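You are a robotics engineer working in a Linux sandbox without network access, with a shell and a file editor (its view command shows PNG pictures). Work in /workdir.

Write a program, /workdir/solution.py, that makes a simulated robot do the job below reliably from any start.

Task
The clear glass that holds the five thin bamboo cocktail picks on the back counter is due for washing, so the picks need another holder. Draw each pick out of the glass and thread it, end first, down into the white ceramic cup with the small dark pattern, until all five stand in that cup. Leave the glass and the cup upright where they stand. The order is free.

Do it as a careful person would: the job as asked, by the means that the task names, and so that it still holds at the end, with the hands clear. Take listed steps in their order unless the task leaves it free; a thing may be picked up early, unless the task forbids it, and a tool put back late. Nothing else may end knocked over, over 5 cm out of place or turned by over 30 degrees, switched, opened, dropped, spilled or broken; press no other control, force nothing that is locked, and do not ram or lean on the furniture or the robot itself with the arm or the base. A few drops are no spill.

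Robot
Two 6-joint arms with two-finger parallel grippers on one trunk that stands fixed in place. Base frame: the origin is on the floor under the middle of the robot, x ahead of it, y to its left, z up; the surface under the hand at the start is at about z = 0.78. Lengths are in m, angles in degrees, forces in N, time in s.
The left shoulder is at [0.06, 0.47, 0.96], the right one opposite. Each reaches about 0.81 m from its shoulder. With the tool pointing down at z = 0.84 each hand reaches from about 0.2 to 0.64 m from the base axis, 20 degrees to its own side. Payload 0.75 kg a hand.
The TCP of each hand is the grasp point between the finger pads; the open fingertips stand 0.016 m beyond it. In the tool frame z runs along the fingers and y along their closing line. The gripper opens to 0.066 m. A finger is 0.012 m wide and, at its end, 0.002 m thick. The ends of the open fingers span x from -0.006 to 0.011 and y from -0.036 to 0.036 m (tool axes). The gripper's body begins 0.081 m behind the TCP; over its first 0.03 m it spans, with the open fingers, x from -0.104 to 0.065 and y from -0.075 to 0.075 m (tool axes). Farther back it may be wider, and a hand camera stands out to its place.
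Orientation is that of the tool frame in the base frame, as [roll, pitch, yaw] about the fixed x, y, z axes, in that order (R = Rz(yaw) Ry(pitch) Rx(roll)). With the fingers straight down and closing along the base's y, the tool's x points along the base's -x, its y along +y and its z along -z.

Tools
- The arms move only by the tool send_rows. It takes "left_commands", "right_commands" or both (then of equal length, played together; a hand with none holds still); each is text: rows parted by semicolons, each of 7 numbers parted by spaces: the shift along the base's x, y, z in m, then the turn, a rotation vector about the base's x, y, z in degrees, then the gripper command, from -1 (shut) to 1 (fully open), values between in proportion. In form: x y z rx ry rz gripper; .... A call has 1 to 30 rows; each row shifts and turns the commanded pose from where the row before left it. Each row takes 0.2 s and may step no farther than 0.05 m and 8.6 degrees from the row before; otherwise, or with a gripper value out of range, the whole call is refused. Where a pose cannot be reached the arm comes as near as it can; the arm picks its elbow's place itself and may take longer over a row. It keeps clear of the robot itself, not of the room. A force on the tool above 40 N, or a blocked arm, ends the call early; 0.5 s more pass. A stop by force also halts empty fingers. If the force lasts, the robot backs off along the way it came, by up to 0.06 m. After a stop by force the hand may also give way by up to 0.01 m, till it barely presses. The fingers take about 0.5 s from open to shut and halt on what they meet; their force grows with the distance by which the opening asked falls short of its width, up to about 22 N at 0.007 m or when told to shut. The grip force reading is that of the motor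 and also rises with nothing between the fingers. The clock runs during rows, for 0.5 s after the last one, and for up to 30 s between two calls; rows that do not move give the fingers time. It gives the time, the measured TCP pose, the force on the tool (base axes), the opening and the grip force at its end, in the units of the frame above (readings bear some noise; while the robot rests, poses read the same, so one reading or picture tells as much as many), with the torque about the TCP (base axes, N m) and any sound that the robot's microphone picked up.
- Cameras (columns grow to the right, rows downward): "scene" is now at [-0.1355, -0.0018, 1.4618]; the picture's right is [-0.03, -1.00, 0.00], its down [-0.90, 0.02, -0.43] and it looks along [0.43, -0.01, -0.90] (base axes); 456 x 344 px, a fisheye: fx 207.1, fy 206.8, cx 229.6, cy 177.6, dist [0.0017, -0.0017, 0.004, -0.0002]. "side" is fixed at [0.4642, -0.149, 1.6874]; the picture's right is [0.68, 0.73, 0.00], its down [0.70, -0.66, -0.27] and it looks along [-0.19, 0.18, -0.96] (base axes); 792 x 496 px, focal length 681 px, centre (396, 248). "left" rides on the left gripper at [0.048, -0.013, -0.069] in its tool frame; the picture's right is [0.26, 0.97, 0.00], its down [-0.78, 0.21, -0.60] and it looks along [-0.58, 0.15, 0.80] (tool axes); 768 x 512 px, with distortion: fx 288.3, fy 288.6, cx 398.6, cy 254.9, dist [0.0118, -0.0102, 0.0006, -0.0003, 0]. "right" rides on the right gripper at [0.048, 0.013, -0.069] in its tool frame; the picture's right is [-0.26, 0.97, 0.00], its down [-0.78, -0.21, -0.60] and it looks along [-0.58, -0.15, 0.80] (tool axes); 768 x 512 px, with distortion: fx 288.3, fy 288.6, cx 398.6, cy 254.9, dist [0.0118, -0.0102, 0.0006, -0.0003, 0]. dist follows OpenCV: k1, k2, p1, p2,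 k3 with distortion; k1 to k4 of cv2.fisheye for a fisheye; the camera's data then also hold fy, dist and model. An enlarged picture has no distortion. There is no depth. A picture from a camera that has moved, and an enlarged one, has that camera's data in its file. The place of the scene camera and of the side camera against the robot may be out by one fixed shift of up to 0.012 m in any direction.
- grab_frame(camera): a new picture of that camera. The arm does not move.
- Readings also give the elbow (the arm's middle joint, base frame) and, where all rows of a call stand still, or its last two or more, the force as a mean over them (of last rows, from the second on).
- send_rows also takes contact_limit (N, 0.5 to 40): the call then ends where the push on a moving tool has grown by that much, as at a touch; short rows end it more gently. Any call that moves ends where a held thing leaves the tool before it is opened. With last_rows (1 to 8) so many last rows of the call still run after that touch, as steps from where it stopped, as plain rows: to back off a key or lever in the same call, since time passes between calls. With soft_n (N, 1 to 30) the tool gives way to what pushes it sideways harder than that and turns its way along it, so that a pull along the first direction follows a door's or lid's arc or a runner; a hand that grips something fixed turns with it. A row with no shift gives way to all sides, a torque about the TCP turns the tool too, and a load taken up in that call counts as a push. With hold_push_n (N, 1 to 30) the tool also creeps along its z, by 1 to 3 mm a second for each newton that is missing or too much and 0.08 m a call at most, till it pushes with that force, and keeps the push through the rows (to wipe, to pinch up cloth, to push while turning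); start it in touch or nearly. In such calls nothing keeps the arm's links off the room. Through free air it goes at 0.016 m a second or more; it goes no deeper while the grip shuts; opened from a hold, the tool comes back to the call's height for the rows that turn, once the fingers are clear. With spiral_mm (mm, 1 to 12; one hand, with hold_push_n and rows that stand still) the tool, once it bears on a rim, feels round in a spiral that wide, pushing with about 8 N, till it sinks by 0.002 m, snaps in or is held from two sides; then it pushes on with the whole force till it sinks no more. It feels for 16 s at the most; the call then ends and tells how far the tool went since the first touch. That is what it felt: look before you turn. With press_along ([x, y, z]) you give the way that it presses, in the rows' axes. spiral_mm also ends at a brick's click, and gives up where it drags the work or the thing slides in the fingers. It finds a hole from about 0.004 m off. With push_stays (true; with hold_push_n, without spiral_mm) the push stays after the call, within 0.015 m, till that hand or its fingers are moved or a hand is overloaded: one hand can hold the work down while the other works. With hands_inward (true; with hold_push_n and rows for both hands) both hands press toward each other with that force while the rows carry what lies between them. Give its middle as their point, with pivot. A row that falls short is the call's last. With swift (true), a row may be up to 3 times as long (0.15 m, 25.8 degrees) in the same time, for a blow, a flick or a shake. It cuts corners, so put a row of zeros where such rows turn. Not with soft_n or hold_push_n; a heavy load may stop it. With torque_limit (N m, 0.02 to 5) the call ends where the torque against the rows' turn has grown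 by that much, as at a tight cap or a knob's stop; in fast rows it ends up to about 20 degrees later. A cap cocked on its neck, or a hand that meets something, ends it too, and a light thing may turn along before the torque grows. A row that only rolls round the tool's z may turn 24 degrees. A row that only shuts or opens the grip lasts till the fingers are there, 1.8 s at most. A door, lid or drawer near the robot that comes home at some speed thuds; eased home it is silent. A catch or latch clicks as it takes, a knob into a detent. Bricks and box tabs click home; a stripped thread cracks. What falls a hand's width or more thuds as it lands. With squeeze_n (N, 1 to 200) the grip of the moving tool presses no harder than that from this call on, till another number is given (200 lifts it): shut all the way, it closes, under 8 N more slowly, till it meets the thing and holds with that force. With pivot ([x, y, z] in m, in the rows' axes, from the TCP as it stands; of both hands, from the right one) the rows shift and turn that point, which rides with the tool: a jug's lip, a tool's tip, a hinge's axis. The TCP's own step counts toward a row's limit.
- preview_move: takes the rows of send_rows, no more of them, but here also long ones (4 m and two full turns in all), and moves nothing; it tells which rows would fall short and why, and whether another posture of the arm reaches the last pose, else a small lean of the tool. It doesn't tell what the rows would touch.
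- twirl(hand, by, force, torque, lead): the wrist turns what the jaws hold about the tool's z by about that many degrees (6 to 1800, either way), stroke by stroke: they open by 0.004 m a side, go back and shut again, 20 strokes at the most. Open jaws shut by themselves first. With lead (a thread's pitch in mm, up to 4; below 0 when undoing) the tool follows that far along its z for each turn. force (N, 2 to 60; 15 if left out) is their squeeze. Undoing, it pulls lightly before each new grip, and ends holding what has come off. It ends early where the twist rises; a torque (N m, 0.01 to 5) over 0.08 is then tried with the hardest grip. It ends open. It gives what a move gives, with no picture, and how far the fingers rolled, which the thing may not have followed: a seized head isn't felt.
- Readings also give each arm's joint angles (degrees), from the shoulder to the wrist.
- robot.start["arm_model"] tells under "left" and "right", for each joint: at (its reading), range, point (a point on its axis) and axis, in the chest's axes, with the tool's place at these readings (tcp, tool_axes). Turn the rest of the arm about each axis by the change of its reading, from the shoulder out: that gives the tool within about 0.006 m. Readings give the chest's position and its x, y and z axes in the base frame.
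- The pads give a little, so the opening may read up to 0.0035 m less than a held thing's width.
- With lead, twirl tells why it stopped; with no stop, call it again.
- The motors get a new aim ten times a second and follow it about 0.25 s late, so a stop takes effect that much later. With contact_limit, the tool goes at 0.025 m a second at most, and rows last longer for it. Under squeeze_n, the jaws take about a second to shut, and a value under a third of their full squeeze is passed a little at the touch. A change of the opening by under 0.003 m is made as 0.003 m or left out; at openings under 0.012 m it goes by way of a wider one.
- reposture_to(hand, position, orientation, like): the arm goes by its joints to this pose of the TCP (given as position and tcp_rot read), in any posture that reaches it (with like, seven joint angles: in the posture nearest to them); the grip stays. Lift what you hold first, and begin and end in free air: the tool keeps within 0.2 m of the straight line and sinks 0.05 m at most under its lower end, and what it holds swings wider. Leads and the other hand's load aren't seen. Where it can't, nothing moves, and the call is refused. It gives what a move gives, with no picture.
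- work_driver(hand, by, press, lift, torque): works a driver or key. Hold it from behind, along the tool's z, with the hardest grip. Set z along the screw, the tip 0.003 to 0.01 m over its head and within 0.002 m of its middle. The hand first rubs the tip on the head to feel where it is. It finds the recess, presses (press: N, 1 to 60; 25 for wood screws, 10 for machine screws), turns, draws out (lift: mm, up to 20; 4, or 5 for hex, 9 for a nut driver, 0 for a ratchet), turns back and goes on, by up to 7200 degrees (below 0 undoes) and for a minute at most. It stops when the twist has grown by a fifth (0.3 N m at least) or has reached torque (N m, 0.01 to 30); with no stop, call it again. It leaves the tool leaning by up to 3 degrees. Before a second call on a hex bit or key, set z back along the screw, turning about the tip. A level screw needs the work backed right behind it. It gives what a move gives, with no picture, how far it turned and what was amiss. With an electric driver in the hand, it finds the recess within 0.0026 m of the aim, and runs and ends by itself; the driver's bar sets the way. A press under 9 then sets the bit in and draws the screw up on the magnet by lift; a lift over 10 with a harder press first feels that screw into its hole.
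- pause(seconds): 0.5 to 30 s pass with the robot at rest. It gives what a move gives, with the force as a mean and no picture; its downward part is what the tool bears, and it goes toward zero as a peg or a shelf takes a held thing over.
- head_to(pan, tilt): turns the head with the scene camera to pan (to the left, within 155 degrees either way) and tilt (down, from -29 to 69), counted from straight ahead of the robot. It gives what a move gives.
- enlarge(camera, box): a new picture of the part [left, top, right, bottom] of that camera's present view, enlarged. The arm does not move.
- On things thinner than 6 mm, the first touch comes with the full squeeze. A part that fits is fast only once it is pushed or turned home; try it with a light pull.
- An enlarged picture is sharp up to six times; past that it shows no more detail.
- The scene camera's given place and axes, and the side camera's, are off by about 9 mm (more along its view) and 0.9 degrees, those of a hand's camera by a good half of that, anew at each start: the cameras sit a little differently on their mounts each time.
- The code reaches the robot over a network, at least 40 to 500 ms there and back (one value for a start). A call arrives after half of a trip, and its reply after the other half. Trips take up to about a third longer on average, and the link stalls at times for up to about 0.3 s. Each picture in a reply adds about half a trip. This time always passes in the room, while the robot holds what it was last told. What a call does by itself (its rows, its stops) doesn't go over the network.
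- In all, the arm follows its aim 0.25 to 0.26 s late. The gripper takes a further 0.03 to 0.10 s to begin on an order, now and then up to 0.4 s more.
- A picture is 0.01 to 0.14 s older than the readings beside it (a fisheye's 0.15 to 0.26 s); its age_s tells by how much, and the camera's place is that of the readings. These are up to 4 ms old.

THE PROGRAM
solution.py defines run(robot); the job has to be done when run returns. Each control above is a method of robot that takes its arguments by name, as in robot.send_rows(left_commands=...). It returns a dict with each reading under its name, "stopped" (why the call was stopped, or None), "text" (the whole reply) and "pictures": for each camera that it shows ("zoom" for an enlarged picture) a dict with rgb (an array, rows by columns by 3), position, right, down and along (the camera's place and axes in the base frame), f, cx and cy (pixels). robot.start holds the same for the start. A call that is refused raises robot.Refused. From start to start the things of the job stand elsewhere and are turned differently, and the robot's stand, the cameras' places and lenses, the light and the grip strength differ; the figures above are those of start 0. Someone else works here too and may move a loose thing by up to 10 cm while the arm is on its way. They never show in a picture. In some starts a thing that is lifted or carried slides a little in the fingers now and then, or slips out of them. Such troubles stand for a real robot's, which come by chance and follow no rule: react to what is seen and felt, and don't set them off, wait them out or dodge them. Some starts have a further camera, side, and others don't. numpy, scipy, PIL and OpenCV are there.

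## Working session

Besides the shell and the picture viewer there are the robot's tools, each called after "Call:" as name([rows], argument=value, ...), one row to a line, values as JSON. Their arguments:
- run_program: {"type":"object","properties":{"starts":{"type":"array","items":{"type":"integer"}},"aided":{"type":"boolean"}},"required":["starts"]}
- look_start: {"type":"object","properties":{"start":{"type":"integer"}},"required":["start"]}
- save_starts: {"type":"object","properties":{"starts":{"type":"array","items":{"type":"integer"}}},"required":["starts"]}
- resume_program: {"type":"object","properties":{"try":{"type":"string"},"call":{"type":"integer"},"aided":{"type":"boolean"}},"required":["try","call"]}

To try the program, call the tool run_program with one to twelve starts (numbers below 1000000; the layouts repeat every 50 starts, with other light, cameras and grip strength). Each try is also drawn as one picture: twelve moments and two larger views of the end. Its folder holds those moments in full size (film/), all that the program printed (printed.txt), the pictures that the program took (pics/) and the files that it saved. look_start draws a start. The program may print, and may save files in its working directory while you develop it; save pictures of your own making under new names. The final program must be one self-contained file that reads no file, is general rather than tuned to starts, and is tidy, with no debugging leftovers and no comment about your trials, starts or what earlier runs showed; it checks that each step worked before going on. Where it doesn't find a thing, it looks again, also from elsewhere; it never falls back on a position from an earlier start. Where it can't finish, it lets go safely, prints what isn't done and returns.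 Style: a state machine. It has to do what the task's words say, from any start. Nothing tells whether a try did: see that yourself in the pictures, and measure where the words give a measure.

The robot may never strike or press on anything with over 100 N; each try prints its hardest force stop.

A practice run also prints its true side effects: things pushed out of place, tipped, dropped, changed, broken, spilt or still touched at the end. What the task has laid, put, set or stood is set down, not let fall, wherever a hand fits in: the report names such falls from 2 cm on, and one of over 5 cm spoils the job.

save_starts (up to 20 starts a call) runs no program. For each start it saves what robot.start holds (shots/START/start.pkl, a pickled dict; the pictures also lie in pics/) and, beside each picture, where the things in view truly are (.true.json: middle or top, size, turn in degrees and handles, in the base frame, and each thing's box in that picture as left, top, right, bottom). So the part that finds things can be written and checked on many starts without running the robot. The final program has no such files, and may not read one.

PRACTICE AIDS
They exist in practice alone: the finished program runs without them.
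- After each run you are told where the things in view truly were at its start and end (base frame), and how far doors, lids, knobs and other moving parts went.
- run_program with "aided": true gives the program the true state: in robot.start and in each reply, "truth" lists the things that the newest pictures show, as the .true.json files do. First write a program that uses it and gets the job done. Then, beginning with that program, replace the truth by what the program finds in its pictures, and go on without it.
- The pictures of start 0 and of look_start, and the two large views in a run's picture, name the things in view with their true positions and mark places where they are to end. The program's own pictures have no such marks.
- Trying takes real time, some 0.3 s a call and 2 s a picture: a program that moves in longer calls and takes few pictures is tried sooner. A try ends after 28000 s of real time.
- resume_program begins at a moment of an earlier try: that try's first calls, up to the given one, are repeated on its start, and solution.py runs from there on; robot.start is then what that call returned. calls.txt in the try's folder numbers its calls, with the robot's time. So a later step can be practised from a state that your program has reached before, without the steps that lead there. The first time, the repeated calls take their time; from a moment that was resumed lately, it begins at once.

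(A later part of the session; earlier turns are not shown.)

Call:
run_program(starts=[30,31,32,33,34,35,36,37,38,39])

```text
start 30: the program ran to its end; ended at 333 s after 147 calls; force stops 0; side effects: none; picture: runs/021_start30/film.png
truly, at the start (base frame, m): bamboo pick middle [0.349, -0.09, 0.858], turned 116.0 degrees; patterned cup middle [0.431, -0.005, 0.832], turned 137.0 degrees; bamboo pick middle [0.371, -0.09, 0.858], turned 65.0 degrees; bamboo pick middle [0.385, -0.107, 0.858], turned 13.0 degrees; bamboo pick middle [0.38, -0.129, 0.858], turned -38.0 degrees; bamboo pick middle [0.36, -0.139, 0.858], turned -90.0 degrees; syrup squeeze bottle middle [0.5, -0.382, 0.897], turned -90.0 degrees; garnish jar middle [0.36, -0.318, 0.842], turned 60.0 degrees; garnish jar middle [0.37, -0.445, 0.837], turned 80.0 degrees; garnish jar middle [0.56, -0.524, 0.88], turned 160.0 degrees; garnish jar middle [0.38, -0.524, 0.835], turned -90.0 degrees; water glass middle [0.36, -0.113, 0.833], turned -90.0 degrees; gin bottle middle [0.72, -0.326, 0.908], turned -86.0 degrees; garnish jar middle [0.372, -0.616, 0.83], turned 120.0 degrees; herb liqueur bottle middle [0.7, -0.211, 0.888], turned -103.0 degrees; garnish jar middle [0.57, -0.647, 0.882], turned 180.0 degrees
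truly, at the end (base frame, m): bamboo pick middle [0.415, -0.026, 0.856], turned 111.0 degrees; patterned cup middle [0.431, -0.005, 0.832], turned 137.0 degrees; bamboo pick middle [0.413, 0.016, 0.856], turned 50.0 degrees; bamboo pick middle [0.434, -0.033, 0.857], turned 29.0 degrees; bamboo pick middle [0.404, -0.008, 0.856], turned -100.0 degrees; bamboo pick middle [0.453, -0.023, 0.856], turned -130.0 degrees; garnish jar middle [0.36, -0.318, 0.842], turned 60.0 degrees; garnish jar middle [0.37, -0.445, 0.837], turned 80.0 degrees; rolled towel middle [0.36, 0.4, 0.814], turned -76.0 degrees; syrup squeeze bottle middle [0.5, -0.382, 0.897], turned -90.0 degrees; garnish jar middle [0.38, -0.524, 0.835], turned -90.0 degrees; chopping board middle [0.37, 0.32, 0.786], turned -89.0 degrees; water glass middle [0.36, -0.113, 0.833], turned -90.0 degrees; garnish jar middle [0.372, -0.616, 0.83], turned 120.0 degrees; garnish jar middle [0.56, -0.524, 0.88], turned 160.0 degrees; rocks glass middle [0.59, 0.385, 0.824], turned -90.0 degrees
All 5 picks stand in the cup.

start 31: the program ran to its end; ended at 270 s after 147 calls; force stops 0; side effects: none; picture: runs/021_start31/film.png
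truly, at the start (base frame, m): bamboo pick middle [0.349, -0.04, 0.858], turned 116.0 degrees; patterned cup middle [0.388, 0.045, 0.832], turned 124.0 degrees; bamboo pick middle [0.371, -0.04, 0.858], turned 65.0 degrees; bamboo pick middle [0.385, -0.057, 0.858], turned 13.0 degrees; bamboo pick middle [0.38, -0.079, 0.858], turned -38.0 degrees; bamboo pick middle [0.36, -0.089, 0.858], turned -90.0 degrees; water glass middle [0.36, -0.063, 0.833], turned -90.0 degrees; garnish jar middle [0.36, -0.268, 0.842], turned 60.0 degrees; syrup squeeze bottle middle [0.5, -0.332, 0.897], turned -90.0 degrees; garnish jar middle [0.37, -0.395, 0.837], turned 80.0 degrees; chopping board middle [0.37, 0.37, 0.786], turned -89.0 degrees; rocks glass middle [0.59, 0.255, 0.824], turned -90.0 degrees
truly, at the end (base frame, m): bamboo pick middle [0.404, 0.022, 0.857], turned 131.0 degrees; patterned cup middle [0.388, 0.045, 0.832], turned 124.0 degrees; bamboo pick middle [0.365, 0.033, 0.857], turned 59.0 degrees; bamboo pick middle [0.408, 0.027, 0.856], turned 67.0 degrees; bamboo pick middle [0.382, 0.017, 0.856], turned 176.0 degrees; bamboo pick middle [0.362, 0.054, 0.856], turned -123.0 degrees; garnish jar middle [0.37, -0.395, 0.837], turned 80.0 degrees; garnish jar middle [0.36, -0.268, 0.842], turned 60.0 degrees; syrup squeeze bottle middle [0.5, -0.332, 0.897], turned -90.0 degrees; garnish jar middle [0.38, -0.474, 0.835], turned -90.0 degrees; rolled towel middle [0.36, 0.45, 0.814], turned -76.0 degrees; chopping board middle [0.37, 0.37, 0.786], turned -89.0 degrees; garnish jar middle [0.56, -0.474, 0.88], turned 160.0 degrees; garnish jar middle [0.372, -0.566, 0.83], turned 120.0 degrees; rocks glass middle [0.59, 0.345, 0.824], turned -90.0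 degrees; rocks glass middle [0.59, 0.435, 0.824], turned -90.0 degrees
All 5 picks stand in the cup.

start 32: the program ran to its end; ended at 317 s after 151 calls; force stops 0; side effects: none; picture: runs/021_start32/film.png
truly, at the start (base frame, m): bamboo pick middle [0.349, -0.04, 0.858], turned 116.0 degrees; patterned cup middle [0.376, 0.046, 0.832], turned -144.0 degrees; bamboo pick middle [0.371, -0.04, 0.858], turned 65.0 degrees; bamboo pick middle [0.385, -0.057, 0.858], turned 13.0 degrees; bamboo pick middle [0.38, -0.079, 0.858], turned -38.0 degrees; bamboo pick middle [0.36, -0.089, 0.858], turned -90.0 degrees; garnish jar middle [0.36, -0.268, 0.842], turned 60.0 degrees; water glass middle [0.36, -0.063, 0.833], turned -90.0 degrees; syrup squeeze bottle middle [0.5, -0.332, 0.897], turned -90.0 degrees; garnish jar middle [0.37, -0.395, 0.837], turned 80.0 degrees; chopping board middle [0.37, 0.37, 0.786], turned -89.0 degrees; garnish jar middle [0.38, -0.474, 0.835], turned -90.0 degrees; rocks glass middle [0.59, 0.255, 0.824], turned -90.0 degrees; rolled towel middle [0.36, 0.45, 0.814], turned -76.0 degrees
truly, at the end (base frame, m): bamboo pick middle [0.393, 0.025, 0.857], turned 129.0 degrees; patterned cup middle [0.376, 0.046, 0.832], turned -144.0 degrees; bamboo pick middle [0.355, 0.028, 0.857], turned 58.0 degrees; bamboo pick middle [0.359, 0.067, 0.856], turned 70.0 degrees; bamboo pick middle [0.405, 0.044, 0.856], turned -122.0 degrees; bamboo pick middle [0.353, 0.062, 0.856], turned -120.0 degrees; garnish jar middle [0.37, -0.395, 0.837], turned 80.0 degrees; garnish jar middle [0.36, -0.268, 0.842], turned 60.0 degrees; garnish jar middle [0.38, -0.474, 0.835], turned -90.0 degrees; syrup squeeze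 bottle middle [0.5, -0.332, 0.897], turned -90.0 degrees; rolled towel middle [0.36, 0.45, 0.814], turned -76.0 degrees; chopping board middle [0.37, 0.37, 0.786], turned -89.0 degrees; garnish jar middle [0.372, -0.566, 0.83], turned 120.0 degrees; garnish jar middle [0.56, -0.474, 0.88], turned 160.0 degrees; rocks glass middle [0.59, 0.345, 0.824], turned -90.0 degrees; rocks glass middle [0.59, 0.435, 0.824], turned -90.0 degrees
All 5 picks stand in the cup.

start 33: the program ran to its end; ended at 308 s after 149 calls; force stops 0; side effects: none; picture: runs/021_start33/film.png
truly, at the start (base frame, m): bamboo pick middle [0.449, 0.01, 0.858], turned 116.0 degrees; patterned cup middle [0.45, 0.083, 0.832], turned -93.0 degrees; bamboo pick middle [0.471, 0.01, 0.858], turned 65.0 degrees; bamboo pick middle [0.485, -0.007, 0.858], turned 13.0 degrees; bamboo pick middle [0.48, -0.029, 0.858], turned -38.0 degrees; bamboo pick middle [0.46, -0.039, 0.858], turned -90.0 degrees; garnish jar middle [0.46, -0.218, 0.842], turned 60.0 degrees; water glass middle [0.46, -0.013, 0.833], turned -90.0 degrees; garnish jar middle [0.47, -0.345, 0.837], turned 80.0 degrees; syrup squeeze bottle middle [0.6, -0.282, 0.897], turned -90.0 degrees; garnish jar middle [0.48, -0.424, 0.835], turned -90.0 degrees
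truly, at the end (base frame, m): bamboo pick middle [0.432, 0.102, 0.856], turned 137.0 degrees; patterned cup middle [0.45, 0.083, 0.832], turned -93.0 degrees; bamboo pick middle [0.469, 0.064, 0.856], turned 64.0 degrees; bamboo pick middle [0.423, 0.076, 0.856], turned -65.0 degrees; bamboo pick middle [0.43, 0.069, 0.855], turned -25.0 degrees; bamboo pick middle [0.463, 0.108, 0.857], turned -44.0 degrees; garnish jar middle [0.47, -0.345, 0.837], turned 80.0 degrees; garnish jar middle [0.48, -0.424, 0.835], turned -90.0 degrees; garnish jar middle [0.46, -0.218, 0.842], turned 60.0 degrees; garnish jar middle [0.472, -0.516, 0.83], turned 120.0 degrees; rolled towel middle [0.46, 0.5, 0.814], turned -76.0 degrees; chopping board middle [0.47, 0.42, 0.786], turned -89.0 degrees; syrup squeeze bottle middle [0.6, -0.282, 0.897], turned -90.0 degrees; garnish jar middle [0.66, -0.424, 0.88], turned 160.0 degrees; garnish jar middle [0.46, -0.634, 0.822], turned 140.0 degrees; rocks glass middle [0.69, 0.305, 0.824], turned -90.0 degrees
All 5 picks stand in the cup.

start 34: the program ran to its end; ended at 296 s after 151 calls; force stops 0; side effects: none; picture: runs/021_start34/film.png
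truly, at the start (base frame, m): bamboo pick middle [0.349, -0.04, 0.858], turned 116.0 degrees; patterned cup middle [0.444, 0.045, 0.832], turned 151.0 degrees; bamboo pick middle [0.371, -0.04, 0.858], turned 65.0 degrees; bamboo pick middle [0.385, -0.057, 0.858], turned 13.0 degrees; bamboo pick middle [0.38, -0.079, 0.858], turned -38.0 degrees; bamboo pick middle [0.36, -0.089, 0.858], turned -90.0 degrees; garnish jar middle [0.36, -0.268, 0.842], turned 60.0 degrees; syrup squeeze bottle middle [0.5, -0.332, 0.897], turned -90.0 degrees; garnish jar middle [0.37, -0.395, 0.837], turned 80.0 degrees; water glass middle [0.36, -0.063, 0.833], turned -90.0 degrees; garnish jar middle [0.38, -0.474, 0.835], turned -90.0 degrees; garnish jar middle [0.56, -0.474, 0.88], turned 160.0 degrees; herb liqueur bottle middle [0.7, -0.161, 0.888], turned -103.0 degrees; gin bottle middle [0.72, -0.276, 0.908], turned -86.0 degrees; garnish jar middle [0.372, -0.566, 0.83], turned 120.0 degrees; chopping board middle [0.37, 0.37, 0.786], turned -89.0 degrees
truly, at the end (base frame, m): bamboo pick middle [0.425, 0.063, 0.856], turned 133.0 degrees; patterned cup middle [0.444, 0.045, 0.832], turned 151.0 degrees; bamboo pick middle [0.464, 0.063, 0.855], turned 133.0 degrees; bamboo pick middle [0.448, 0.019, 0.856], turned 71.0 degrees; bamboo pick middle [0.425, 0.025, 0.857], turned -141.0 degrees; bamboo pick middle [0.46, 0.027, 0.856], turned -50.0 degrees; garnish jar middle [0.37, -0.395, 0.837], turned 80.0 degrees; garnish jar middle [0.36, -0.268, 0.842], turned 60.0 degrees; rolled towel middle [0.36, 0.45, 0.814], turned -76.0 degrees; garnish jar middle [0.38, -0.474, 0.835], turned -90.0 degrees; syrup squeeze bottle middle [0.5, -0.332, 0.897], turned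 -90.0 degrees; chopping board middle [0.37, 0.37, 0.786], turned -89.0 degrees; garnish jar middle [0.372, -0.566, 0.83], turned 120.0 degrees; garnish jar middle [0.56, -0.474, 0.88], turned 160.0 degrees; rocks glass middle [0.59, 0.345, 0.824], turned -90.0 degrees; rocks glass middle [0.59, 0.435, 0.824], turned -90.0 degrees
All 5 picks stand in the cup.

start 35: the program ran to its end; ended at 313 s after 150 calls; force stops 0; side effects: none; picture: runs/021_start35/film.png
truly, at the start (base frame, m): bamboo pick middle [0.449, -0.09, 0.858], turned 116.0 degrees; patterned cup middle [0.37, -0.008, 0.832], turned -20.0 degrees; bamboo pick middle [0.471, -0.09, 0.858], turned 65.0 degrees; bamboo pick middle [0.485, -0.107, 0.858], turned 13.0 degrees; bamboo pick middle [0.48, -0.129, 0.858], turned -38.0 degrees; bamboo pick middle [0.46, -0.139, 0.858], turned -90.0 degrees; garnish jar middle [0.46, -0.318, 0.842], turned 60.0 degrees; garnish jar middle [0.47, -0.445, 0.837], turned 80.0 degrees; syrup squeeze bottle middle [0.6, -0.382, 0.897], turned -90.0 degrees; water glass middle [0.46, -0.113, 0.833], turned -90.0 degrees; garnish jar middle [0.48, -0.524, 0.835], turned -90.0 degrees; garnish jar middle [0.66, -0.524, 0.88], turned 160.0 degrees; chopping board middle [0.47, 0.32, 0.786], turned -89.0 degrees; garnish jar middle [0.472, -0.616, 0.83], turned 120.0 degrees; rolled towel middle [0.46, 0.4, 0.814], turned -76.0 degrees
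truly, at the end (base frame, m): bamboo pick middle [0.39, 0.014, 0.857], turned 53.0 degrees; patterned cup middle [0.37, -0.008, 0.832], turned -20.0 degrees; bamboo pick middle [0.357, -0.03, 0.856], turned 57.0 degrees; bamboo pick middle [0.354, 0.015, 0.856], turned 45.0 degrees; bamboo pick middle [0.395, -0.024, 0.857], turned 53.0 degrees; bamboo pick middle [0.345, -0.012, 0.855], turned -130.0 degrees; garnish jar middle [0.46, -0.318, 0.842], turned 60.0 degrees; garnish jar middle [0.47, -0.445, 0.837], turned 80.0 degrees; rolled towel middle [0.46, 0.4, 0.814], turned -76.0 degrees; chopping board middle [0.47, 0.32, 0.786], turned -89.0 degrees; garnish jar middle [0.48, -0.524, 0.835], turned -90.0 degrees; syrup squeeze bottle middle [0.6, -0.382, 0.897], turned -90.0 degrees; water glass middle [0.46, -0.117, 0.833], turned -94.0 degrees; garnish jar middle [0.472, -0.616, 0.83], turned 120.0 degrees
All 5 picks stand in the cup.

start 36: the program ran to its end; ended at 283 s after 147 calls; force stops 0; side effects: none; picture: runs/021_start36/film.png
truly, at the start (base frame, m): bamboo pick middle [0.449, -0.04, 0.858], turned 116.0 degrees; patterned cup middle [0.53, 0.046, 0.832], turned -137.0 degrees; bamboo pick middle [0.471, -0.04, 0.858], turned 65.0 degrees; bamboo pick middle [0.485, -0.057, 0.858], turned 13.0 degrees; bamboo pick middle [0.48, -0.079, 0.858], turned -38.0 degrees; bamboo pick middle [0.46, -0.089, 0.858], turned -90.0 degrees; garnish jar middle [0.46, -0.268, 0.842], turned 60.0 degrees; water glass middle [0.46, -0.063, 0.833], turned -90.0 degrees; garnish jar middle [0.47, -0.395, 0.837], turned 80.0 degrees; syrup squeeze bottle middle [0.6, -0.332, 0.897], turned -90.0 degrees; garnish jar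 middle [0.48, -0.474, 0.835], turned -90.0 degrees; garnish jar middle [0.472, -0.566, 0.83], turned 120.0 degrees; garnish jar middle [0.66, -0.474, 0.88], turned 160.0 degrees
truly, at the end (base frame, m): bamboo pick middle [0.511, 0.064, 0.856], turned 132.0 degrees; patterned cup middle [0.53, 0.046, 0.832], turned -137.0 degrees; bamboo pick middle [0.517, 0.022, 0.857], turned 63.0 degrees; bamboo pick middle [0.548, 0.067, 0.856], turned -11.0 degrees; bamboo pick middle [0.538, 0.02, 0.856], turned -83.0 degrees; bamboo pick middle [0.554, 0.035, 0.856], turned -60.0 degrees; garnish jar middle [0.47, -0.395, 0.837], turned 80.0 degrees; garnish jar middle [0.46, -0.268, 0.842], turned 60.0 degrees; garnish jar middle [0.48, -0.474, 0.835], turned -90.0 degrees; rolled towel middle [0.46, 0.45, 0.814], turned -76.0 degrees; chopping board middle [0.47, 0.37, 0.786], turned -89.0 degrees; garnish jar middle [0.472, -0.566, 0.83], turned 120.0 degrees; syrup squeeze bottle middle [0.6, -0.332, 0.897], turned -90.0 degrees; garnish jar middle [0.66, -0.474, 0.88], turned 160.0 degrees; garnish jar middle [0.46, -0.684, 0.822], turned 140.0 degrees; water glass middle [0.462, -0.063, 0.833], turned -90.0 degrees
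All 5 picks stand in the cup.

start 37: the program ran to its end; ended at 378 s after 160 calls; force stops 0; side effects: none; picture: runs/021_start37/film.png
truly, at the start (base frame, m): bamboo pick middle [0.399, -0.04, 0.858], turned 116.0 degrees; patterned cup middle [0.432, 0.056, 0.832], turned 168.0 degrees; bamboo pick middle [0.421, -0.04, 0.858], turned 65.0 degrees; bamboo pick middle [0.435, -0.057, 0.858], turned 13.0 degrees; bamboo pick middle [0.43, -0.079, 0.858], turned -38.0 degrees; bamboo pick middle [0.41, -0.089, 0.858], turned -90.0 degrees; garnish jar middle [0.41, -0.268, 0.842], turned 60.0 degrees; garnish jar middle [0.42, -0.395, 0.837], turned 80.0 degrees; water glass middle [0.41, -0.063, 0.833], turned -90.0 degrees; syrup squeeze bottle middle [0.55, -0.332, 0.897], turned -90.0 degrees; garnish jar middle [0.43, -0.474, 0.835], turned -90.0 degrees; garnish jar middle [0.61, -0.474, 0.88], turned 160.0 degrees; chopping board middle [0.42, 0.37, 0.786], turned -89.0 degrees; garnish jar middle [0.422, -0.566, 0.83], turned 120.0 degrees
truly, at the end (base frame, m): bamboo pick middle [0.415, 0.075, 0.856], turned 133.0 degrees; patterned cup middle [0.432, 0.056, 0.832], turned 168.0 degrees; bamboo pick middle [0.413, 0.034, 0.857], turned 57.0 degrees; bamboo pick middle [0.435, 0.028, 0.857], turned 76.0 degrees; bamboo pick middle [0.406, 0.047, 0.856], turned -92.0 degrees; bamboo pick middle [0.453, 0.036, 0.856], turned -125.0 degrees; garnish jar middle [0.42, -0.395, 0.837], turned 80.0 degrees; garnish jar middle [0.41, -0.268, 0.842], turned 60.0 degrees; garnish jar middle [0.43, -0.474, 0.835], turned -90.0 degrees; rolled towel middle [0.41, 0.45, 0.814], turned -76.0 degrees; syrup squeeze bottle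 middle [0.55, -0.332, 0.897], turned -90.0 degrees; chopping board middle [0.42, 0.37, 0.786], turned -89.0 degrees; garnish jar middle [0.422, -0.566, 0.83], turned 120.0 degrees; garnish jar middle [0.61, -0.474, 0.88], turned 160.0 degrees; rocks glass middle [0.64, 0.345, 0.824], turned -90.0 degrees; rocks glass middle [0.64, 0.435, 0.824], turned -90.0 degrees
All 5 picks stand in the cup.

start 38: the program ran to its end; ended at 321 s after 151 calls; force stops 0; side effects: none; picture: runs/021_start38/film.png
truly, at the start (base frame, m): bamboo pick middle [0.399, 0.01, 0.858], turned 116.0 degrees; patterned cup middle [0.476, 0.102, 0.832], turned 77.0 degrees; bamboo pick middle [0.421, 0.01, 0.858], turned 65.0 degrees; bamboo pick middle [0.435, -0.007, 0.858], turned 13.0 degrees; bamboo pick middle [0.43, -0.029, 0.858], turned -38.0 degrees; bamboo pick middle [0.41, -0.039, 0.858], turned -90.0 degrees; water glass middle [0.41, -0.013, 0.833], turned -90.0 degrees; garnish jar middle [0.41, -0.218, 0.842], turned 60.0 degrees; garnish jar middle [0.42, -0.345, 0.837], turned 80.0 degrees; syrup squeeze bottle middle [0.55, -0.282, 0.897], turned -90.0 degrees; garnish jar middle [0.43, -0.424, 0.835], turned -90.0 degrees; chopping board middle [0.42, 0.42, 0.786], turned -89.0 degrees
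truly, at the end (base frame, m): bamboo pick middle [0.452, 0.113, 0.856], turned 136.0 degrees; patterned cup middle [0.476, 0.102, 0.832], turned 77.0 degrees; bamboo pick middle [0.469, 0.076, 0.855], turned 143.0 degrees; bamboo pick middle [0.459, 0.121, 0.854], turned 44.0 degrees; bamboo pick middle [0.486, 0.128, 0.856], turned -42.0 degrees; bamboo pick middle [0.5, 0.089, 0.856], turned -41.0 degrees; garnish jar middle [0.42, -0.345, 0.837], turned 80.0 degrees; garnish jar middle [0.43, -0.424, 0.835], turned -90.0 degrees; garnish jar middle [0.41, -0.218, 0.842], turned 60.0 degrees; garnish jar middle [0.422, -0.516, 0.83], turned 120.0 degrees; syrup squeeze bottle middle [0.55, -0.282, 0.897], turned -90.0 degrees; rolled towel middle [0.41, 0.5, 0.814], turned -76.0 degrees; chopping board middle [0.42, 0.42, 0.786], turned -89.0 degrees; garnish jar middle [0.61, -0.424, 0.88], turned 160.0 degrees; garnish jar middle [0.41, -0.634, 0.822], turned 140.0 degrees; garnish jar middle [0.62, -0.547, 0.882], turned 180.0 degrees
All 5 picks stand in the cup.

start 39: the program ran to its end; ended at 294 s after 150 calls; force stops 0; side effects: none; picture: runs/021_start39/film.png
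truly, at the start (base frame, m): bamboo pick middle [0.399, -0.04, 0.858], turned 116.0 degrees; patterned cup middle [0.481, 0.047, 0.832], turned 55.0 degrees; bamboo pick middle [0.421, -0.04, 0.858], turned 65.0 degrees; bamboo pick middle [0.435, -0.057, 0.858], turned 13.0 degrees; bamboo pick middle [0.43, -0.079, 0.858], turned -38.0 degrees; bamboo pick middle [0.41, -0.089, 0.858], turned -90.0 degrees; water glass middle [0.41, -0.063, 0.833], turned -90.0 degrees; garnish jar middle [0.41, -0.268, 0.842], turned 60.0 degrees; garnish jar middle [0.42, -0.395, 0.837], turned 80.0 degrees; syrup squeeze bottle middle [0.55, -0.332, 0.897], turned -90.0 degrees; chopping board middle [0.42, 0.37, 0.786], turned -89.0 degrees
truly, at the end (base frame, m): bamboo pick middle [0.463, 0.069, 0.857], turned 135.0 degrees; patterned cup middle [0.481, 0.047, 0.832], turned 55.0 degrees; bamboo pick middle [0.483, 0.019, 0.857], turned 135.0 degrees; bamboo pick middle [0.453, 0.053, 0.855], turned 54.0 degrees; bamboo pick middle [0.482, 0.074, 0.856], turned -45.0 degrees; bamboo pick middle [0.506, 0.053, 0.856], turned -25.0 degrees; garnish jar middle [0.42, -0.395, 0.837], turned 80.0 degrees; garnish jar middle [0.41, -0.268, 0.842], turned 60.0 degrees; garnish jar middle [0.43, -0.474, 0.835], turned -90.0 degrees; rolled towel middle [0.41, 0.45, 0.814], turned -76.0 degrees; syrup squeeze bottle middle [0.55, -0.332, 0.897], turned -90.0 degrees; chopping board middle [0.42, 0.37, 0.786], turned -89.0 degrees; garnish jar middle [0.422, -0.566, 0.83], turned 120.0 degrees; garnish jar middle [0.61, -0.474, 0.88], turned 160.0 degrees; water glass middle [0.41, -0.063, 0.833], turned -90.0 degrees; rocks glass middle [0.64, 0.345, 0.824], turned -90.0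 degrees
All 5 picks stand in the cup.
```

```bash
cd /workdir && ls runs/021_start30/pics | tail -8; python3 - <<'E'
import glob,cv2,numpy as np
tiles=[]
for s in range(30,40):
    f=sorted(glob.glob(f'runs/021_start{s}/pics/*zoom*.png'))[-1]
    im=cv2.imread(f); h,w=im.shape[:2]
    im=cv2.resize(im[int(h*.2):int(h*.9),int(w*.15):int(w*.85)],(340,340),interpolation=cv2.INTER_AREA)
    cv2.putText(im,str(s),(5,22),0,0.8,(0,255,255),2)
    tiles.append(im)
cv2.imwrite('v/final_021.png',np.vstack([np.hstack(tiles[:5]),np.hstack(tiles[5:])]))
E
```

```text
173_right.json
173_right.png
176_left.json
176_left.png
178_left.json
178_left.png
181_zoom.json
181_zoom.png
```

View /workdir/v/final_021.png

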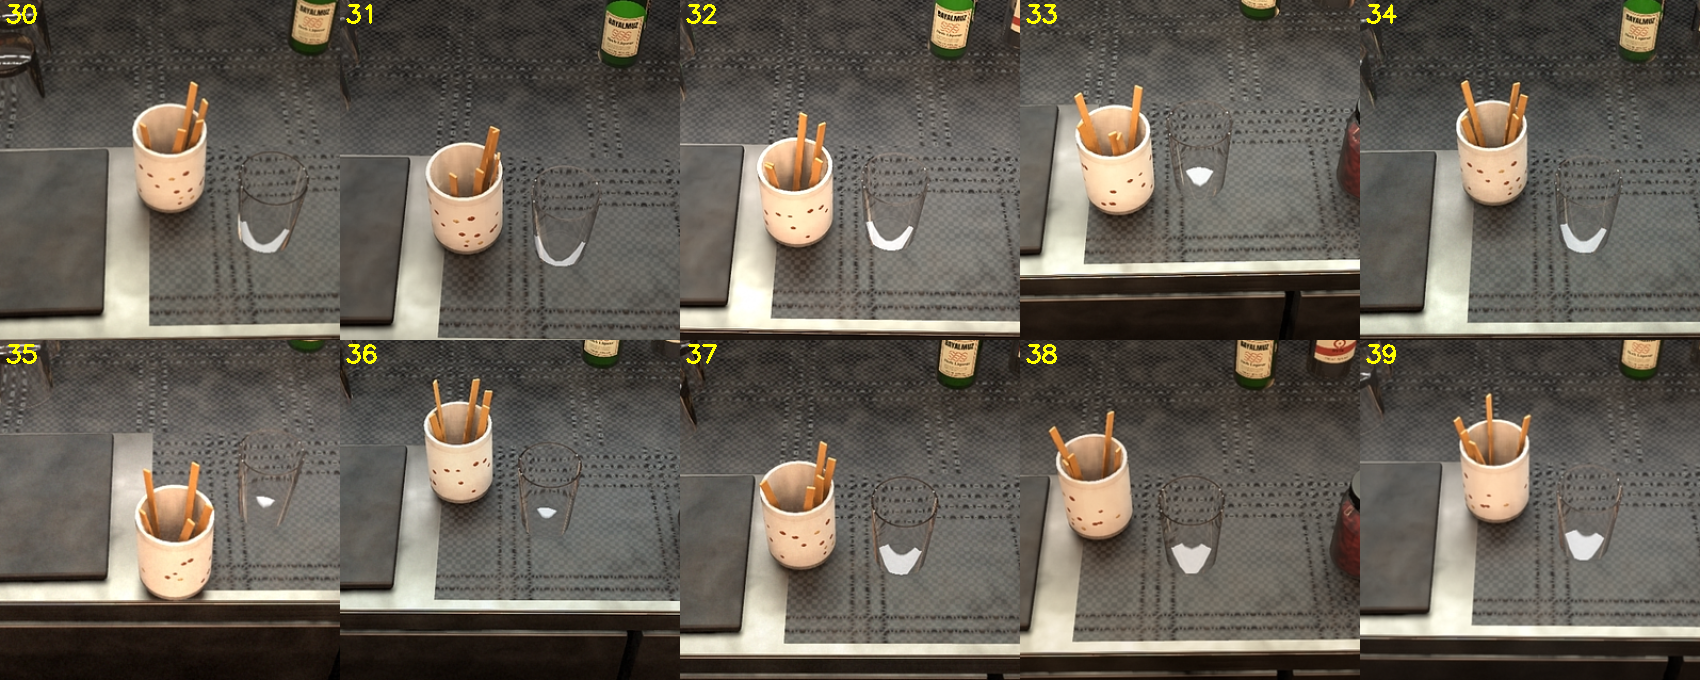

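Call:
run_program(starts=[40,41,42,43,44,45,46,47,48,49])

```text
start 40: the program ran to its end; ended at 312 s after 145 calls; force stops 0; side effects: none; picture: runs/022_start40/film.png
truly, at the start (base frame, m): bamboo pick middle [0.349, -0.04, 0.858], turned 116.0 degrees; patterned cup middle [0.3, 0.041, 0.832], turned 175.0 degrees; bamboo pick middle [0.371, -0.04, 0.858], turned 65.0 degrees; bamboo pick middle [0.385, -0.057, 0.858], turned 13.0 degrees; bamboo pick middle [0.38, -0.079, 0.858], turned -38.0 degrees; bamboo pick middle [0.36, -0.089, 0.858], turned -90.0 degrees; garnish jar middle [0.36, -0.268, 0.842], turned 60.0 degrees; water glass middle [0.36, -0.063, 0.833], turned -90.0 degrees; syrup squeeze bottle middle [0.5, -0.332, 0.897], turned -90.0 degrees; garnish jar middle [0.37, -0.395, 0.837], turned 80.0 degrees; garnish jar middle [0.38, -0.474, 0.835], turned -90.0 degrees; chopping board middle [0.37, 0.37, 0.786], turned -89.0 degrees; rocks glass middle [0.59, 0.255, 0.824], turned -90.0 degrees; garnish jar middle [0.56, -0.474, 0.88], turned 160.0 degrees; herb liqueur bottle middle [0.7, -0.161, 0.888], turned -103.0 degrees
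truly, at the end (base frame, m): bamboo pick middle [0.312, 0.017, 0.857], turned 122.0 degrees; patterned cup middle [0.3, 0.041, 0.832], turned 175.0 degrees; bamboo pick middle [0.275, 0.051, 0.855], turned 66.0 degrees; bamboo pick middle [0.311, 0.067, 0.857], turned 64.0 degrees; bamboo pick middle [0.289, 0.018, 0.856], turned -125.0 degrees; bamboo pick middle [0.327, 0.037, 0.855], turned -120.0 degrees; garnish jar middle [0.37, -0.395, 0.837], turned 80.0 degrees; garnish jar middle [0.36, -0.268, 0.842], turned 60.0 degrees; garnish jar middle [0.38, -0.474, 0.835], turned -90.0 degrees; syrup squeeze bottle middle [0.5, -0.332, 0.897], turned -90.0 degrees; rolled towel middle [0.36, 0.45, 0.814], turned -76.0 degrees; chopping board middle [0.37, 0.37, 0.786], turned -89.0 degrees; garnish jar middle [0.372, -0.566, 0.83], turned 120.0 degrees; garnish jar middle [0.56, -0.474, 0.88], turned 160.0 degrees; rocks glass middle [0.59, 0.345, 0.824], turned -90.0 degrees; rocks glass middle [0.59, 0.435, 0.824], turned -90.0 degrees
All 5 picks stand in the cup.

start 41: the program ran to its end; ended at 279 s after 145 calls; force stops 0; side effects: none; picture: runs/022_start41/film.png
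truly, at the start (base frame, m): bamboo pick middle [0.449, -0.09, 0.858], turned 116.0 degrees; patterned cup middle [0.451, -0.011, 0.832], turned -14.0 degrees; bamboo pick middle [0.471, -0.09, 0.858], turned 65.0 degrees; bamboo pick middle [0.485, -0.107, 0.858], turned 13.0 degrees; bamboo pick middle [0.48, -0.129, 0.858], turned -38.0 degrees; bamboo pick middle [0.46, -0.139, 0.858], turned -90.0 degrees; garnish jar middle [0.46, -0.318, 0.842], turned 60.0 degrees; garnish jar middle [0.47, -0.445, 0.837], turned 80.0 degrees; syrup squeeze bottle middle [0.6, -0.382, 0.897], turned -90.0 degrees; garnish jar middle [0.48, -0.524, 0.835], turned -90.0 degrees; water glass middle [0.46, -0.113, 0.833], turned -90.0 degrees; garnish jar middle [0.66, -0.524, 0.88], turned 160.0 degrees; garnish jar middle [0.472, -0.616, 0.83], turned 120.0 degrees; garnish jar middle [0.67, -0.647, 0.882], turned 180.0 degrees; chopping board middle [0.47, 0.32, 0.786], turned -89.0 degrees; gin bottle middle [0.82, -0.326, 0.908], turned -86.0 degrees
truly, at the end (base frame, m): bamboo pick middle [0.431, -0.023, 0.854], turned 153.0 degrees; patterned cup middle [0.451, -0.011, 0.832], turned -14.0 degrees; bamboo pick middle [0.474, -0.028, 0.856], turned 49.0 degrees; bamboo pick middle [0.465, 0.013, 0.857], turned 49.0 degrees; bamboo pick middle [0.426, -0.003, 0.856], turned 44.0 degrees; bamboo pick middle [0.456, -0.039, 0.857], turned -141.0 degrees; garnish jar middle [0.46, -0.318, 0.842], turned 60.0 degrees; garnish jar middle [0.47, -0.445, 0.837], turned 80.0 degrees; rolled towel middle [0.46, 0.4, 0.814], turned -76.0 degrees; chopping board middle [0.47, 0.32, 0.786], turned -89.0 degrees; garnish jar middle [0.48, -0.524, 0.835], turned -90.0 degrees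; syrup squeeze bottle middle [0.6, -0.382, 0.897], turned -90.0 degrees; garnish jar middle [0.472, -0.616, 0.83], turned 120.0 degrees; water glass middle [0.461, -0.113, 0.833], turned -90.0 degrees
All 5 picks stand in the cup.

start 42: the program ran to its end; ended at 306 s after 151 calls; force stops 0; side effects: none; picture: runs/022_start42/film.png
truly, at the start (base frame, m): bamboo pick middle [0.349, -0.04, 0.858], turned 116.0 degrees; patterned cup middle [0.456, 0.057, 0.832], turned 0.0 degrees; bamboo pick middle [0.371, -0.04, 0.858], turned 65.0 degrees; bamboo pick middle [0.385, -0.057, 0.858], turned 13.0 degrees; bamboo pick middle [0.38, -0.079, 0.858], turned -38.0 degrees; bamboo pick middle [0.36, -0.089, 0.858], turned -90.0 degrees; water glass middle [0.36, -0.063, 0.833], turned -90.0 degrees; garnish jar middle [0.36, -0.268, 0.842], turned 60.0 degrees; garnish jar middle [0.37, -0.395, 0.837], turned 80.0 degrees; syrup squeeze bottle middle [0.5, -0.332, 0.897], turned -90.0 degrees; chopping board middle [0.37, 0.37, 0.786], turned -89.0 degrees; rocks glass middle [0.59, 0.255, 0.824], turned -90.0 degrees; garnish jar middle [0.38, -0.474, 0.835], turned -90.0 degrees
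truly, at the end (base frame, m): bamboo pick middle [0.437, 0.076, 0.855], turned -140.0 degrees; patterned cup middle [0.456, 0.057, 0.832], turned 0.0 degrees; bamboo pick middle [0.457, 0.03, 0.857], turned 134.0 degrees; bamboo pick middle [0.454, 0.067, 0.846], turned -38.0 degrees; bamboo pick middle [0.465, 0.031, 0.856], turned -138.0 degrees; bamboo pick middle [0.448, 0.054, 0.848], turned -126.0 degrees; garnish jar middle [0.37, -0.395, 0.837], turned 80.0 degrees; garnish jar middle [0.36, -0.268, 0.842], turned 60.0 degrees; syrup squeeze bottle middle [0.5, -0.332, 0.897], turned -90.0 degrees; garnish jar middle [0.38, -0.474, 0.835], turned -90.0 degrees; rolled towel middle [0.36, 0.45, 0.814], turned -76.0 degrees; chopping board middle [0.37, 0.37, 0.786], turned -89.0 degrees; garnish jar middle [0.56, -0.474, 0.88], turned 160.0 degrees; garnish jar middle [0.372, -0.566, 0.83], turned 120.0 degrees; rocks glass middle [0.59, 0.345, 0.824], turned -90.0 degrees; rocks glass middle [0.59, 0.435, 0.824], turned -90.0 degrees
All 5 picks stand in the cup.

start 43: the program ran to its end; ended at 281 s after 147 calls; force stops 0; side effects: none; picture: runs/022_start43/film.png
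truly, at the start (base frame, m): bamboo pick middle [0.399, 0.01, 0.858], turned 116.0 degrees; patterned cup middle [0.377, 0.095, 0.832], turned -120.0 degrees; bamboo pick middle [0.421, 0.01, 0.858], turned 65.0 degrees; bamboo pick middle [0.435, -0.007, 0.858], turned 13.0 degrees; bamboo pick middle [0.43, -0.029, 0.858], turned -38.0 degrees; bamboo pick middle [0.41, -0.039, 0.858], turned -90.0 degrees; water glass middle [0.41, -0.013, 0.833], turned -90.0 degrees; garnish jar middle [0.41, -0.218, 0.842], turned 60.0 degrees; garnish jar middle [0.42, -0.345, 0.837], turned 80.0 degrees; syrup squeeze bottle middle [0.55, -0.282, 0.897], turned -90.0 degrees; garnish jar middle [0.43, -0.424, 0.835], turned -90.0 degrees
truly, at the end (base frame, m): bamboo pick middle [0.358, 0.116, 0.857], turned 130.0 degrees; patterned cup middle [0.377, 0.095, 0.832], turned -120.0 degrees; bamboo pick middle [0.366, 0.072, 0.856], turned 57.0 degrees; bamboo pick middle [0.403, 0.086, 0.856], turned 56.0 degrees; bamboo pick middle [0.351, 0.084, 0.856], turned -15.0 degrees; bamboo pick middle [0.397, 0.075, 0.856], turned -123.0 degrees; garnish jar middle [0.42, -0.345, 0.837], turned 80.0 degrees; garnish jar middle [0.43, -0.424, 0.835], turned -90.0 degrees; garnish jar middle [0.41, -0.218, 0.842], turned 60.0 degrees; rolled towel middle [0.41, 0.5, 0.814], turned -76.0 degrees; garnish jar middle [0.422, -0.516, 0.83], turned 120.0 degrees; chopping board middle [0.42, 0.42, 0.786], turned -89.0 degrees; syrup squeeze bottle middle [0.55, -0.282, 0.897], turned -90.0 degrees; garnish jar middle [0.61, -0.424, 0.88], turned 160.0 degrees; garnish jar middle [0.41, -0.634, 0.822], turned 140.0 degrees; rocks glass middle [0.64, 0.395, 0.824], turned -90.0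 degrees
All 5 picks stand in the cup.

start 44: the program ran to its end; ended at 266 s after 152 calls; force stops 0; side effects: none; picture: runs/022_start44/film.png
truly, at the start (base frame, m): bamboo pick middle [0.399, -0.09, 0.858], turned 116.0 degrees; patterned cup middle [0.399, 0.0, 0.832], turned 30.0 degrees; bamboo pick middle [0.421, -0.09, 0.858], turned 65.0 degrees; bamboo pick middle [0.435, -0.107, 0.858], turned 13.0 degrees; bamboo pick middle [0.43, -0.129, 0.858], turned -38.0 degrees; bamboo pick middle [0.41, -0.139, 0.858], turned -90.0 degrees; garnish jar middle [0.41, -0.318, 0.842], turned 60.0 degrees; water glass middle [0.41, -0.113, 0.833], turned -90.0 degrees; garnish jar middle [0.42, -0.445, 0.837], turned 80.0 degrees; syrup squeeze bottle middle [0.55, -0.382, 0.897], turned -90.0 degrees; chopping board middle [0.42, 0.32, 0.786], turned -89.0 degrees; rolled towel middle [0.41, 0.4, 0.814], turned -76.0 degrees; garnish jar middle [0.43, -0.524, 0.835], turned -90.0 degrees; rocks glass middle [0.64, 0.205, 0.824], turned -90.0 degrees
truly, at the end (base frame, m): bamboo pick middle [0.381, 0.023, 0.857], turned 127.0 degrees; patterned cup middle [0.399, 0.0, 0.832], turned 30.0 degrees; bamboo pick middle [0.386, -0.024, 0.856], turned 51.0 degrees; bamboo pick middle [0.422, 0.015, 0.856], turned 53.0 degrees; bamboo pick middle [0.375, -0.013, 0.855], turned -42.0 degrees; bamboo pick middle [0.426, -0.008, 0.856], turned -126.0 degrees; garnish jar middle [0.41, -0.318, 0.842], turned 60.0 degrees; garnish jar middle [0.42, -0.445, 0.837], turned 80.0 degrees; rolled towel middle [0.41, 0.4, 0.814], turned -76.0 degrees; syrup squeeze bottle middle [0.55, -0.382, 0.897], turned -90.0 degrees; garnish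 jar middle [0.43, -0.524, 0.835], turned -90.0 degrees; chopping board middle [0.42, 0.32, 0.786], turned -89.0 degrees; water glass middle [0.41, -0.113, 0.833], turned -90.0 degrees; garnish jar middle [0.422, -0.616, 0.83], turned 120.0 degrees; garnish jar middle [0.61, -0.524, 0.88], turned 160.0 degrees; rocks glass middle [0.64, 0.385, 0.824], turned -90.0 degrees
All 5 picks stand in the cup.

start 45: the program ran to its end; ended at 287 s after 156 calls; force stops 0; side effects: none; picture: runs/022_start45/film.png
truly, at the start (base frame, m): bamboo pick middle [0.399, -0.04, 0.858], turned 116.0 degrees; patterned cup middle [0.388, 0.044, 0.832], turned -131.0 degrees; bamboo pick middle [0.421, -0.04, 0.858], turned 65.0 degrees; bamboo pick middle [0.435, -0.057, 0.858], turned 13.0 degrees; bamboo pick middle [0.43, -0.079, 0.858], turned -38.0 degrees; bamboo pick middle [0.41, -0.089, 0.858], turned -90.0 degrees; garnish jar middle [0.41, -0.268, 0.842], turned 60.0 degrees; garnish jar middle [0.42, -0.395, 0.837], turned 80.0 degrees; syrup squeeze bottle middle [0.55, -0.332, 0.897], turned -90.0 degrees; water glass middle [0.41, -0.063, 0.833], turned -90.0 degrees; garnish jar middle [0.43, -0.474, 0.835], turned -90.0 degrees; garnish jar middle [0.61, -0.474, 0.88], turned 160.0 degrees; chopping board middle [0.42, 0.37, 0.786], turned -89.0 degrees; garnish jar middle [0.422, -0.566, 0.83], turned 120.0 degrees; rolled towel middle [0.41, 0.45, 0.814], turned -76.0 degrees
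truly, at the end (base frame, m): bamboo pick middle [0.403, 0.02, 0.857], turned 126.0 degrees; patterned cup middle [0.388, 0.044, 0.832], turned -131.0 degrees; bamboo pick middle [0.368, 0.027, 0.856], turned 56.0 degrees; bamboo pick middle [0.415, 0.036, 0.856], turned 66.0 degrees; bamboo pick middle [0.391, 0.015, 0.856], turned 176.0 degrees; bamboo pick middle [0.362, 0.056, 0.856], turned -122.0 degrees; garnish jar middle [0.41, -0.268, 0.842], turned 60.0 degrees; garnish jar middle [0.42, -0.395, 0.837], turned 80.0 degrees; rolled towel middle [0.41, 0.45, 0.814], turned -76.0 degrees; garnish jar middle [0.43, -0.474, 0.835], turned -90.0 degrees; syrup squeeze bottle middle [0.55, -0.332, 0.897], turned -90.0 degrees; chopping board middle [0.42, 0.37, 0.786], turned -89.0 degrees; garnish jar middle [0.422, -0.566, 0.83], turned 120.0 degrees; garnish jar middle [0.61, -0.474, 0.88], turned 160.0 degrees; water glass middle [0.41, -0.063, 0.833], turned -90.0 degrees; rocks glass middle [0.64, 0.345, 0.824], turned -90.0 degrees
All 5 picks stand in the cup.

start 46: the program ran to its end; ended at 260 s after 147 calls; force stops 0; side effects: none; picture: runs/022_start46/film.png
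truly, at the start (base frame, m): bamboo pick middle [0.349, 0.01, 0.858], turned 116.0 degrees; patterned cup middle [0.446, 0.096, 0.832], turned 124.0 degrees; bamboo pick middle [0.371, 0.01, 0.858], turned 65.0 degrees; bamboo pick middle [0.385, -0.007, 0.858], turned 13.0 degrees; bamboo pick middle [0.38, -0.029, 0.858], turned -38.0 degrees; bamboo pick middle [0.36, -0.039, 0.858], turned -90.0 degrees; garnish jar middle [0.36, -0.218, 0.842], turned 60.0 degrees; water glass middle [0.36, -0.013, 0.833], turned -90.0 degrees; garnish jar middle [0.37, -0.345, 0.837], turned 80.0 degrees; syrup squeeze bottle middle [0.5, -0.282, 0.897], turned -90.0 degrees; garnish jar middle [0.38, -0.424, 0.835], turned -90.0 degrees
truly, at the end (base frame, m): bamboo pick middle [0.429, 0.118, 0.857], turned 138.0 degrees; patterned cup middle [0.446, 0.096, 0.832], turned 124.0 degrees; bamboo pick middle [0.467, 0.079, 0.857], turned 136.0 degrees; bamboo pick middle [0.464, 0.117, 0.857], turned 46.0 degrees; bamboo pick middle [0.445, 0.067, 0.856], turned -5.0 degrees; bamboo pick middle [0.421, 0.084, 0.856], turned -45.0 degrees; garnish jar middle [0.37, -0.345, 0.837], turned 80.0 degrees; garnish jar middle [0.38, -0.424, 0.835], turned -90.0 degrees; garnish jar middle [0.36, -0.218, 0.842], turned 60.0 degrees; syrup squeeze bottle middle [0.5, -0.282, 0.897], turned -90.0 degrees; garnish jar middle [0.372, -0.516, 0.83], turned 120.0 degrees; rolled towel middle [0.36, 0.5, 0.814], turned -76.0 degrees; chopping board middle [0.37, 0.42, 0.786], turned -89.0 degrees; garnish jar middle [0.56, -0.424, 0.88], turned 160.0 degrees; garnish jar middle [0.57, -0.547, 0.882], turned 180.0 degrees; rocks glass middle [0.59, 0.395, 0.824], turned -90.0 degrees
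All 5 picks stand in the cup.

start 47: the program ran to its end; ended at 359 s after 194 calls; force stops 0; side effects: none; picture: runs/022_start47/film.png
truly, at the start (base frame, m): bamboo pick middle [0.449, -0.09, 0.858], turned 116.0 degrees; patterned cup middle [0.434, -0.012, 0.832], turned -168.0 degrees; bamboo pick middle [0.471, -0.09, 0.858], turned 65.0 degrees; bamboo pick middle [0.485, -0.107, 0.858], turned 13.0 degrees; bamboo pick middle [0.48, -0.129, 0.858], turned -38.0 degrees; bamboo pick middle [0.46, -0.139, 0.858], turned -90.0 degrees; water glass middle [0.46, -0.113, 0.833], turned -90.0 degrees; garnish jar middle [0.46, -0.318, 0.842], turned 60.0 degrees; garnish jar middle [0.47, -0.445, 0.837], turned 80.0 degrees; chopping board middle [0.47, 0.32, 0.786], turned -89.0 degrees
truly, at the end (base frame, m): bamboo pick middle [0.418, -0.032, 0.856], turned -130.0 degrees; patterned cup middle [0.434, -0.012, 0.832], turned -168.0 degrees; bamboo pick middle [0.454, -0.032, 0.855], turned 50.0 degrees; bamboo pick middle [0.447, -0.036, 0.856], turned 33.0 degrees; bamboo pick middle [0.457, 0.003, 0.857], turned 48.0 degrees; bamboo pick middle [0.418, 0.011, 0.856], turned -134.0 degrees; garnish jar middle [0.46, -0.318, 0.842], turned 60.0 degrees; rolled towel middle [0.46, 0.4, 0.814], turned -76.0 degrees; garnish jar middle [0.47, -0.445, 0.837], turned 80.0 degrees; chopping board middle [0.47, 0.32, 0.786], turned -89.0 degrees; garnish jar middle [0.48, -0.524, 0.835], turned -90.0 degrees; syrup squeeze bottle middle [0.6, -0.382, 0.897], turned -90.0 degrees; water glass middle [0.461, -0.113, 0.833], turned -89.0 degrees; garnish jar middle [0.472, -0.616, 0.83], turned 120.0 degrees
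All 5 picks stand in the cup.

start 48: the program ran to its end; ended at 284 s after 147 calls; force stops 0; side effects: none; picture: runs/022_start48/film.png
truly, at the start (base frame, m): bamboo pick middle [0.399, 0.01, 0.858], turned 116.0 degrees; patterned cup middle [0.489, 0.094, 0.832], turned -17.0 degrees; bamboo pick middle [0.421, 0.01, 0.858], turned 65.0 degrees; bamboo pick middle [0.435, -0.007, 0.858], turned 13.0 degrees; bamboo pick middle [0.43, -0.029, 0.858], turned -38.0 degrees; bamboo pick middle [0.41, -0.039, 0.858], turned -90.0 degrees; water glass middle [0.41, -0.013, 0.833], turned -90.0 degrees; garnish jar middle [0.41, -0.218, 0.842], turned 60.0 degrees; garnish jar middle [0.42, -0.345, 0.837], turned 80.0 degrees; syrup squeeze bottle middle [0.55, -0.282, 0.897], turned -90.0 degrees; garnish jar middle [0.43, -0.424, 0.835], turned -90.0 degrees
truly, at the end (base frame, m): bamboo pick middle [0.472, 0.116, 0.857], turned 141.0 degrees; patterned cup middle [0.489, 0.094, 0.832], turned -17.0 degrees; bamboo pick middle [0.51, 0.112, 0.856], turned 138.0 degrees; bamboo pick middle [0.463, 0.101, 0.855], turned 49.0 degrees; bamboo pick middle [0.478, 0.068, 0.857], turned -40.0 degrees; bamboo pick middle [0.503, 0.075, 0.855], turned -36.0 degrees; garnish jar middle [0.42, -0.345, 0.837], turned 80.0 degrees; garnish jar middle [0.43, -0.424, 0.835], turned -90.0 degrees; garnish jar middle [0.41, -0.218, 0.842], turned 60.0 degrees; garnish jar middle [0.422, -0.516, 0.83], turned 120.0 degrees; rolled towel middle [0.41, 0.5, 0.814], turned -76.0 degrees; chopping board middle [0.42, 0.42, 0.786], turned -89.0 degrees; syrup squeeze bottle middle [0.55, -0.282, 0.897], turned -90.0 degrees; garnish jar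 middle [0.61, -0.424, 0.88], turned 160.0 degrees; garnish jar middle [0.41, -0.634, 0.822], turned 140.0 degrees; garnish jar middle [0.62, -0.547, 0.882], turned 180.0 degrees
All 5 picks stand in the cup.

start 49: the program ran to its end; ended at 278 s after 147 calls; force stops 0; side effects: none; picture: runs/022_start49/film.png
truly, at the start (base frame, m): bamboo pick middle [0.399, -0.09, 0.858], turned 116.0 degrees; patterned cup middle [0.399, -0.006, 0.832], turned -13.0 degrees; bamboo pick middle [0.421, -0.09, 0.858], turned 65.0 degrees; bamboo pick middle [0.435, -0.107, 0.858], turned 13.0 degrees; bamboo pick middle [0.43, -0.129, 0.858], turned -38.0 degrees; bamboo pick middle [0.41, -0.139, 0.858], turned -90.0 degrees; water glass middle [0.41, -0.113, 0.833], turned -90.0 degrees; garnish jar middle [0.41, -0.318, 0.842], turned 60.0 degrees; chopping board middle [0.42, 0.32, 0.786], turned -89.0 degrees; garnish jar middle [0.42, -0.445, 0.837], turned 80.0 degrees; syrup squeeze bottle middle [0.55, -0.382, 0.897], turned -90.0 degrees; rolled towel middle [0.41, 0.4, 0.814], turned -76.0 degrees; rocks glass middle [0.64, 0.205, 0.824], turned -90.0 degrees
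truly, at the end (base frame, m): bamboo pick middle [0.383, 0.016, 0.857], turned 124.0 degrees; patterned cup middle [0.399, -0.006, 0.832], turned -13.0 degrees; bamboo pick middle [0.383, -0.028, 0.856], turned 52.0 degrees; bamboo pick middle [0.416, 0.016, 0.857], turned 51.0 degrees; bamboo pick middle [0.373, -0.017, 0.856], turned 123.0 degrees; bamboo pick middle [0.426, -0.014, 0.856], turned -126.0 degrees; garnish jar middle [0.41, -0.318, 0.842], turned 60.0 degrees; garnish jar middle [0.42, -0.445, 0.837], turned 80.0 degrees; rolled towel middle [0.41, 0.4, 0.814], turned -76.0 degrees; syrup squeeze bottle middle [0.55, -0.382, 0.897], turned -90.0 degrees; chopping board middle [0.42, 0.32, 0.786], turned -89.0 degrees; garnish jar middle [0.43, -0.524, 0.835], turned -90.0 degrees; water glass middle [0.41, -0.113, 0.833], turned -90.0 degrees; garnish jar middle [0.422, -0.616, 0.83], turned 120.0 degrees; garnish jar middle [0.61, -0.524, 0.88], turned 160.0 degrees; rocks glass middle [0.64, 0.385, 0.824], turned -90.0 degrees
All 5 picks stand in the cup.
```

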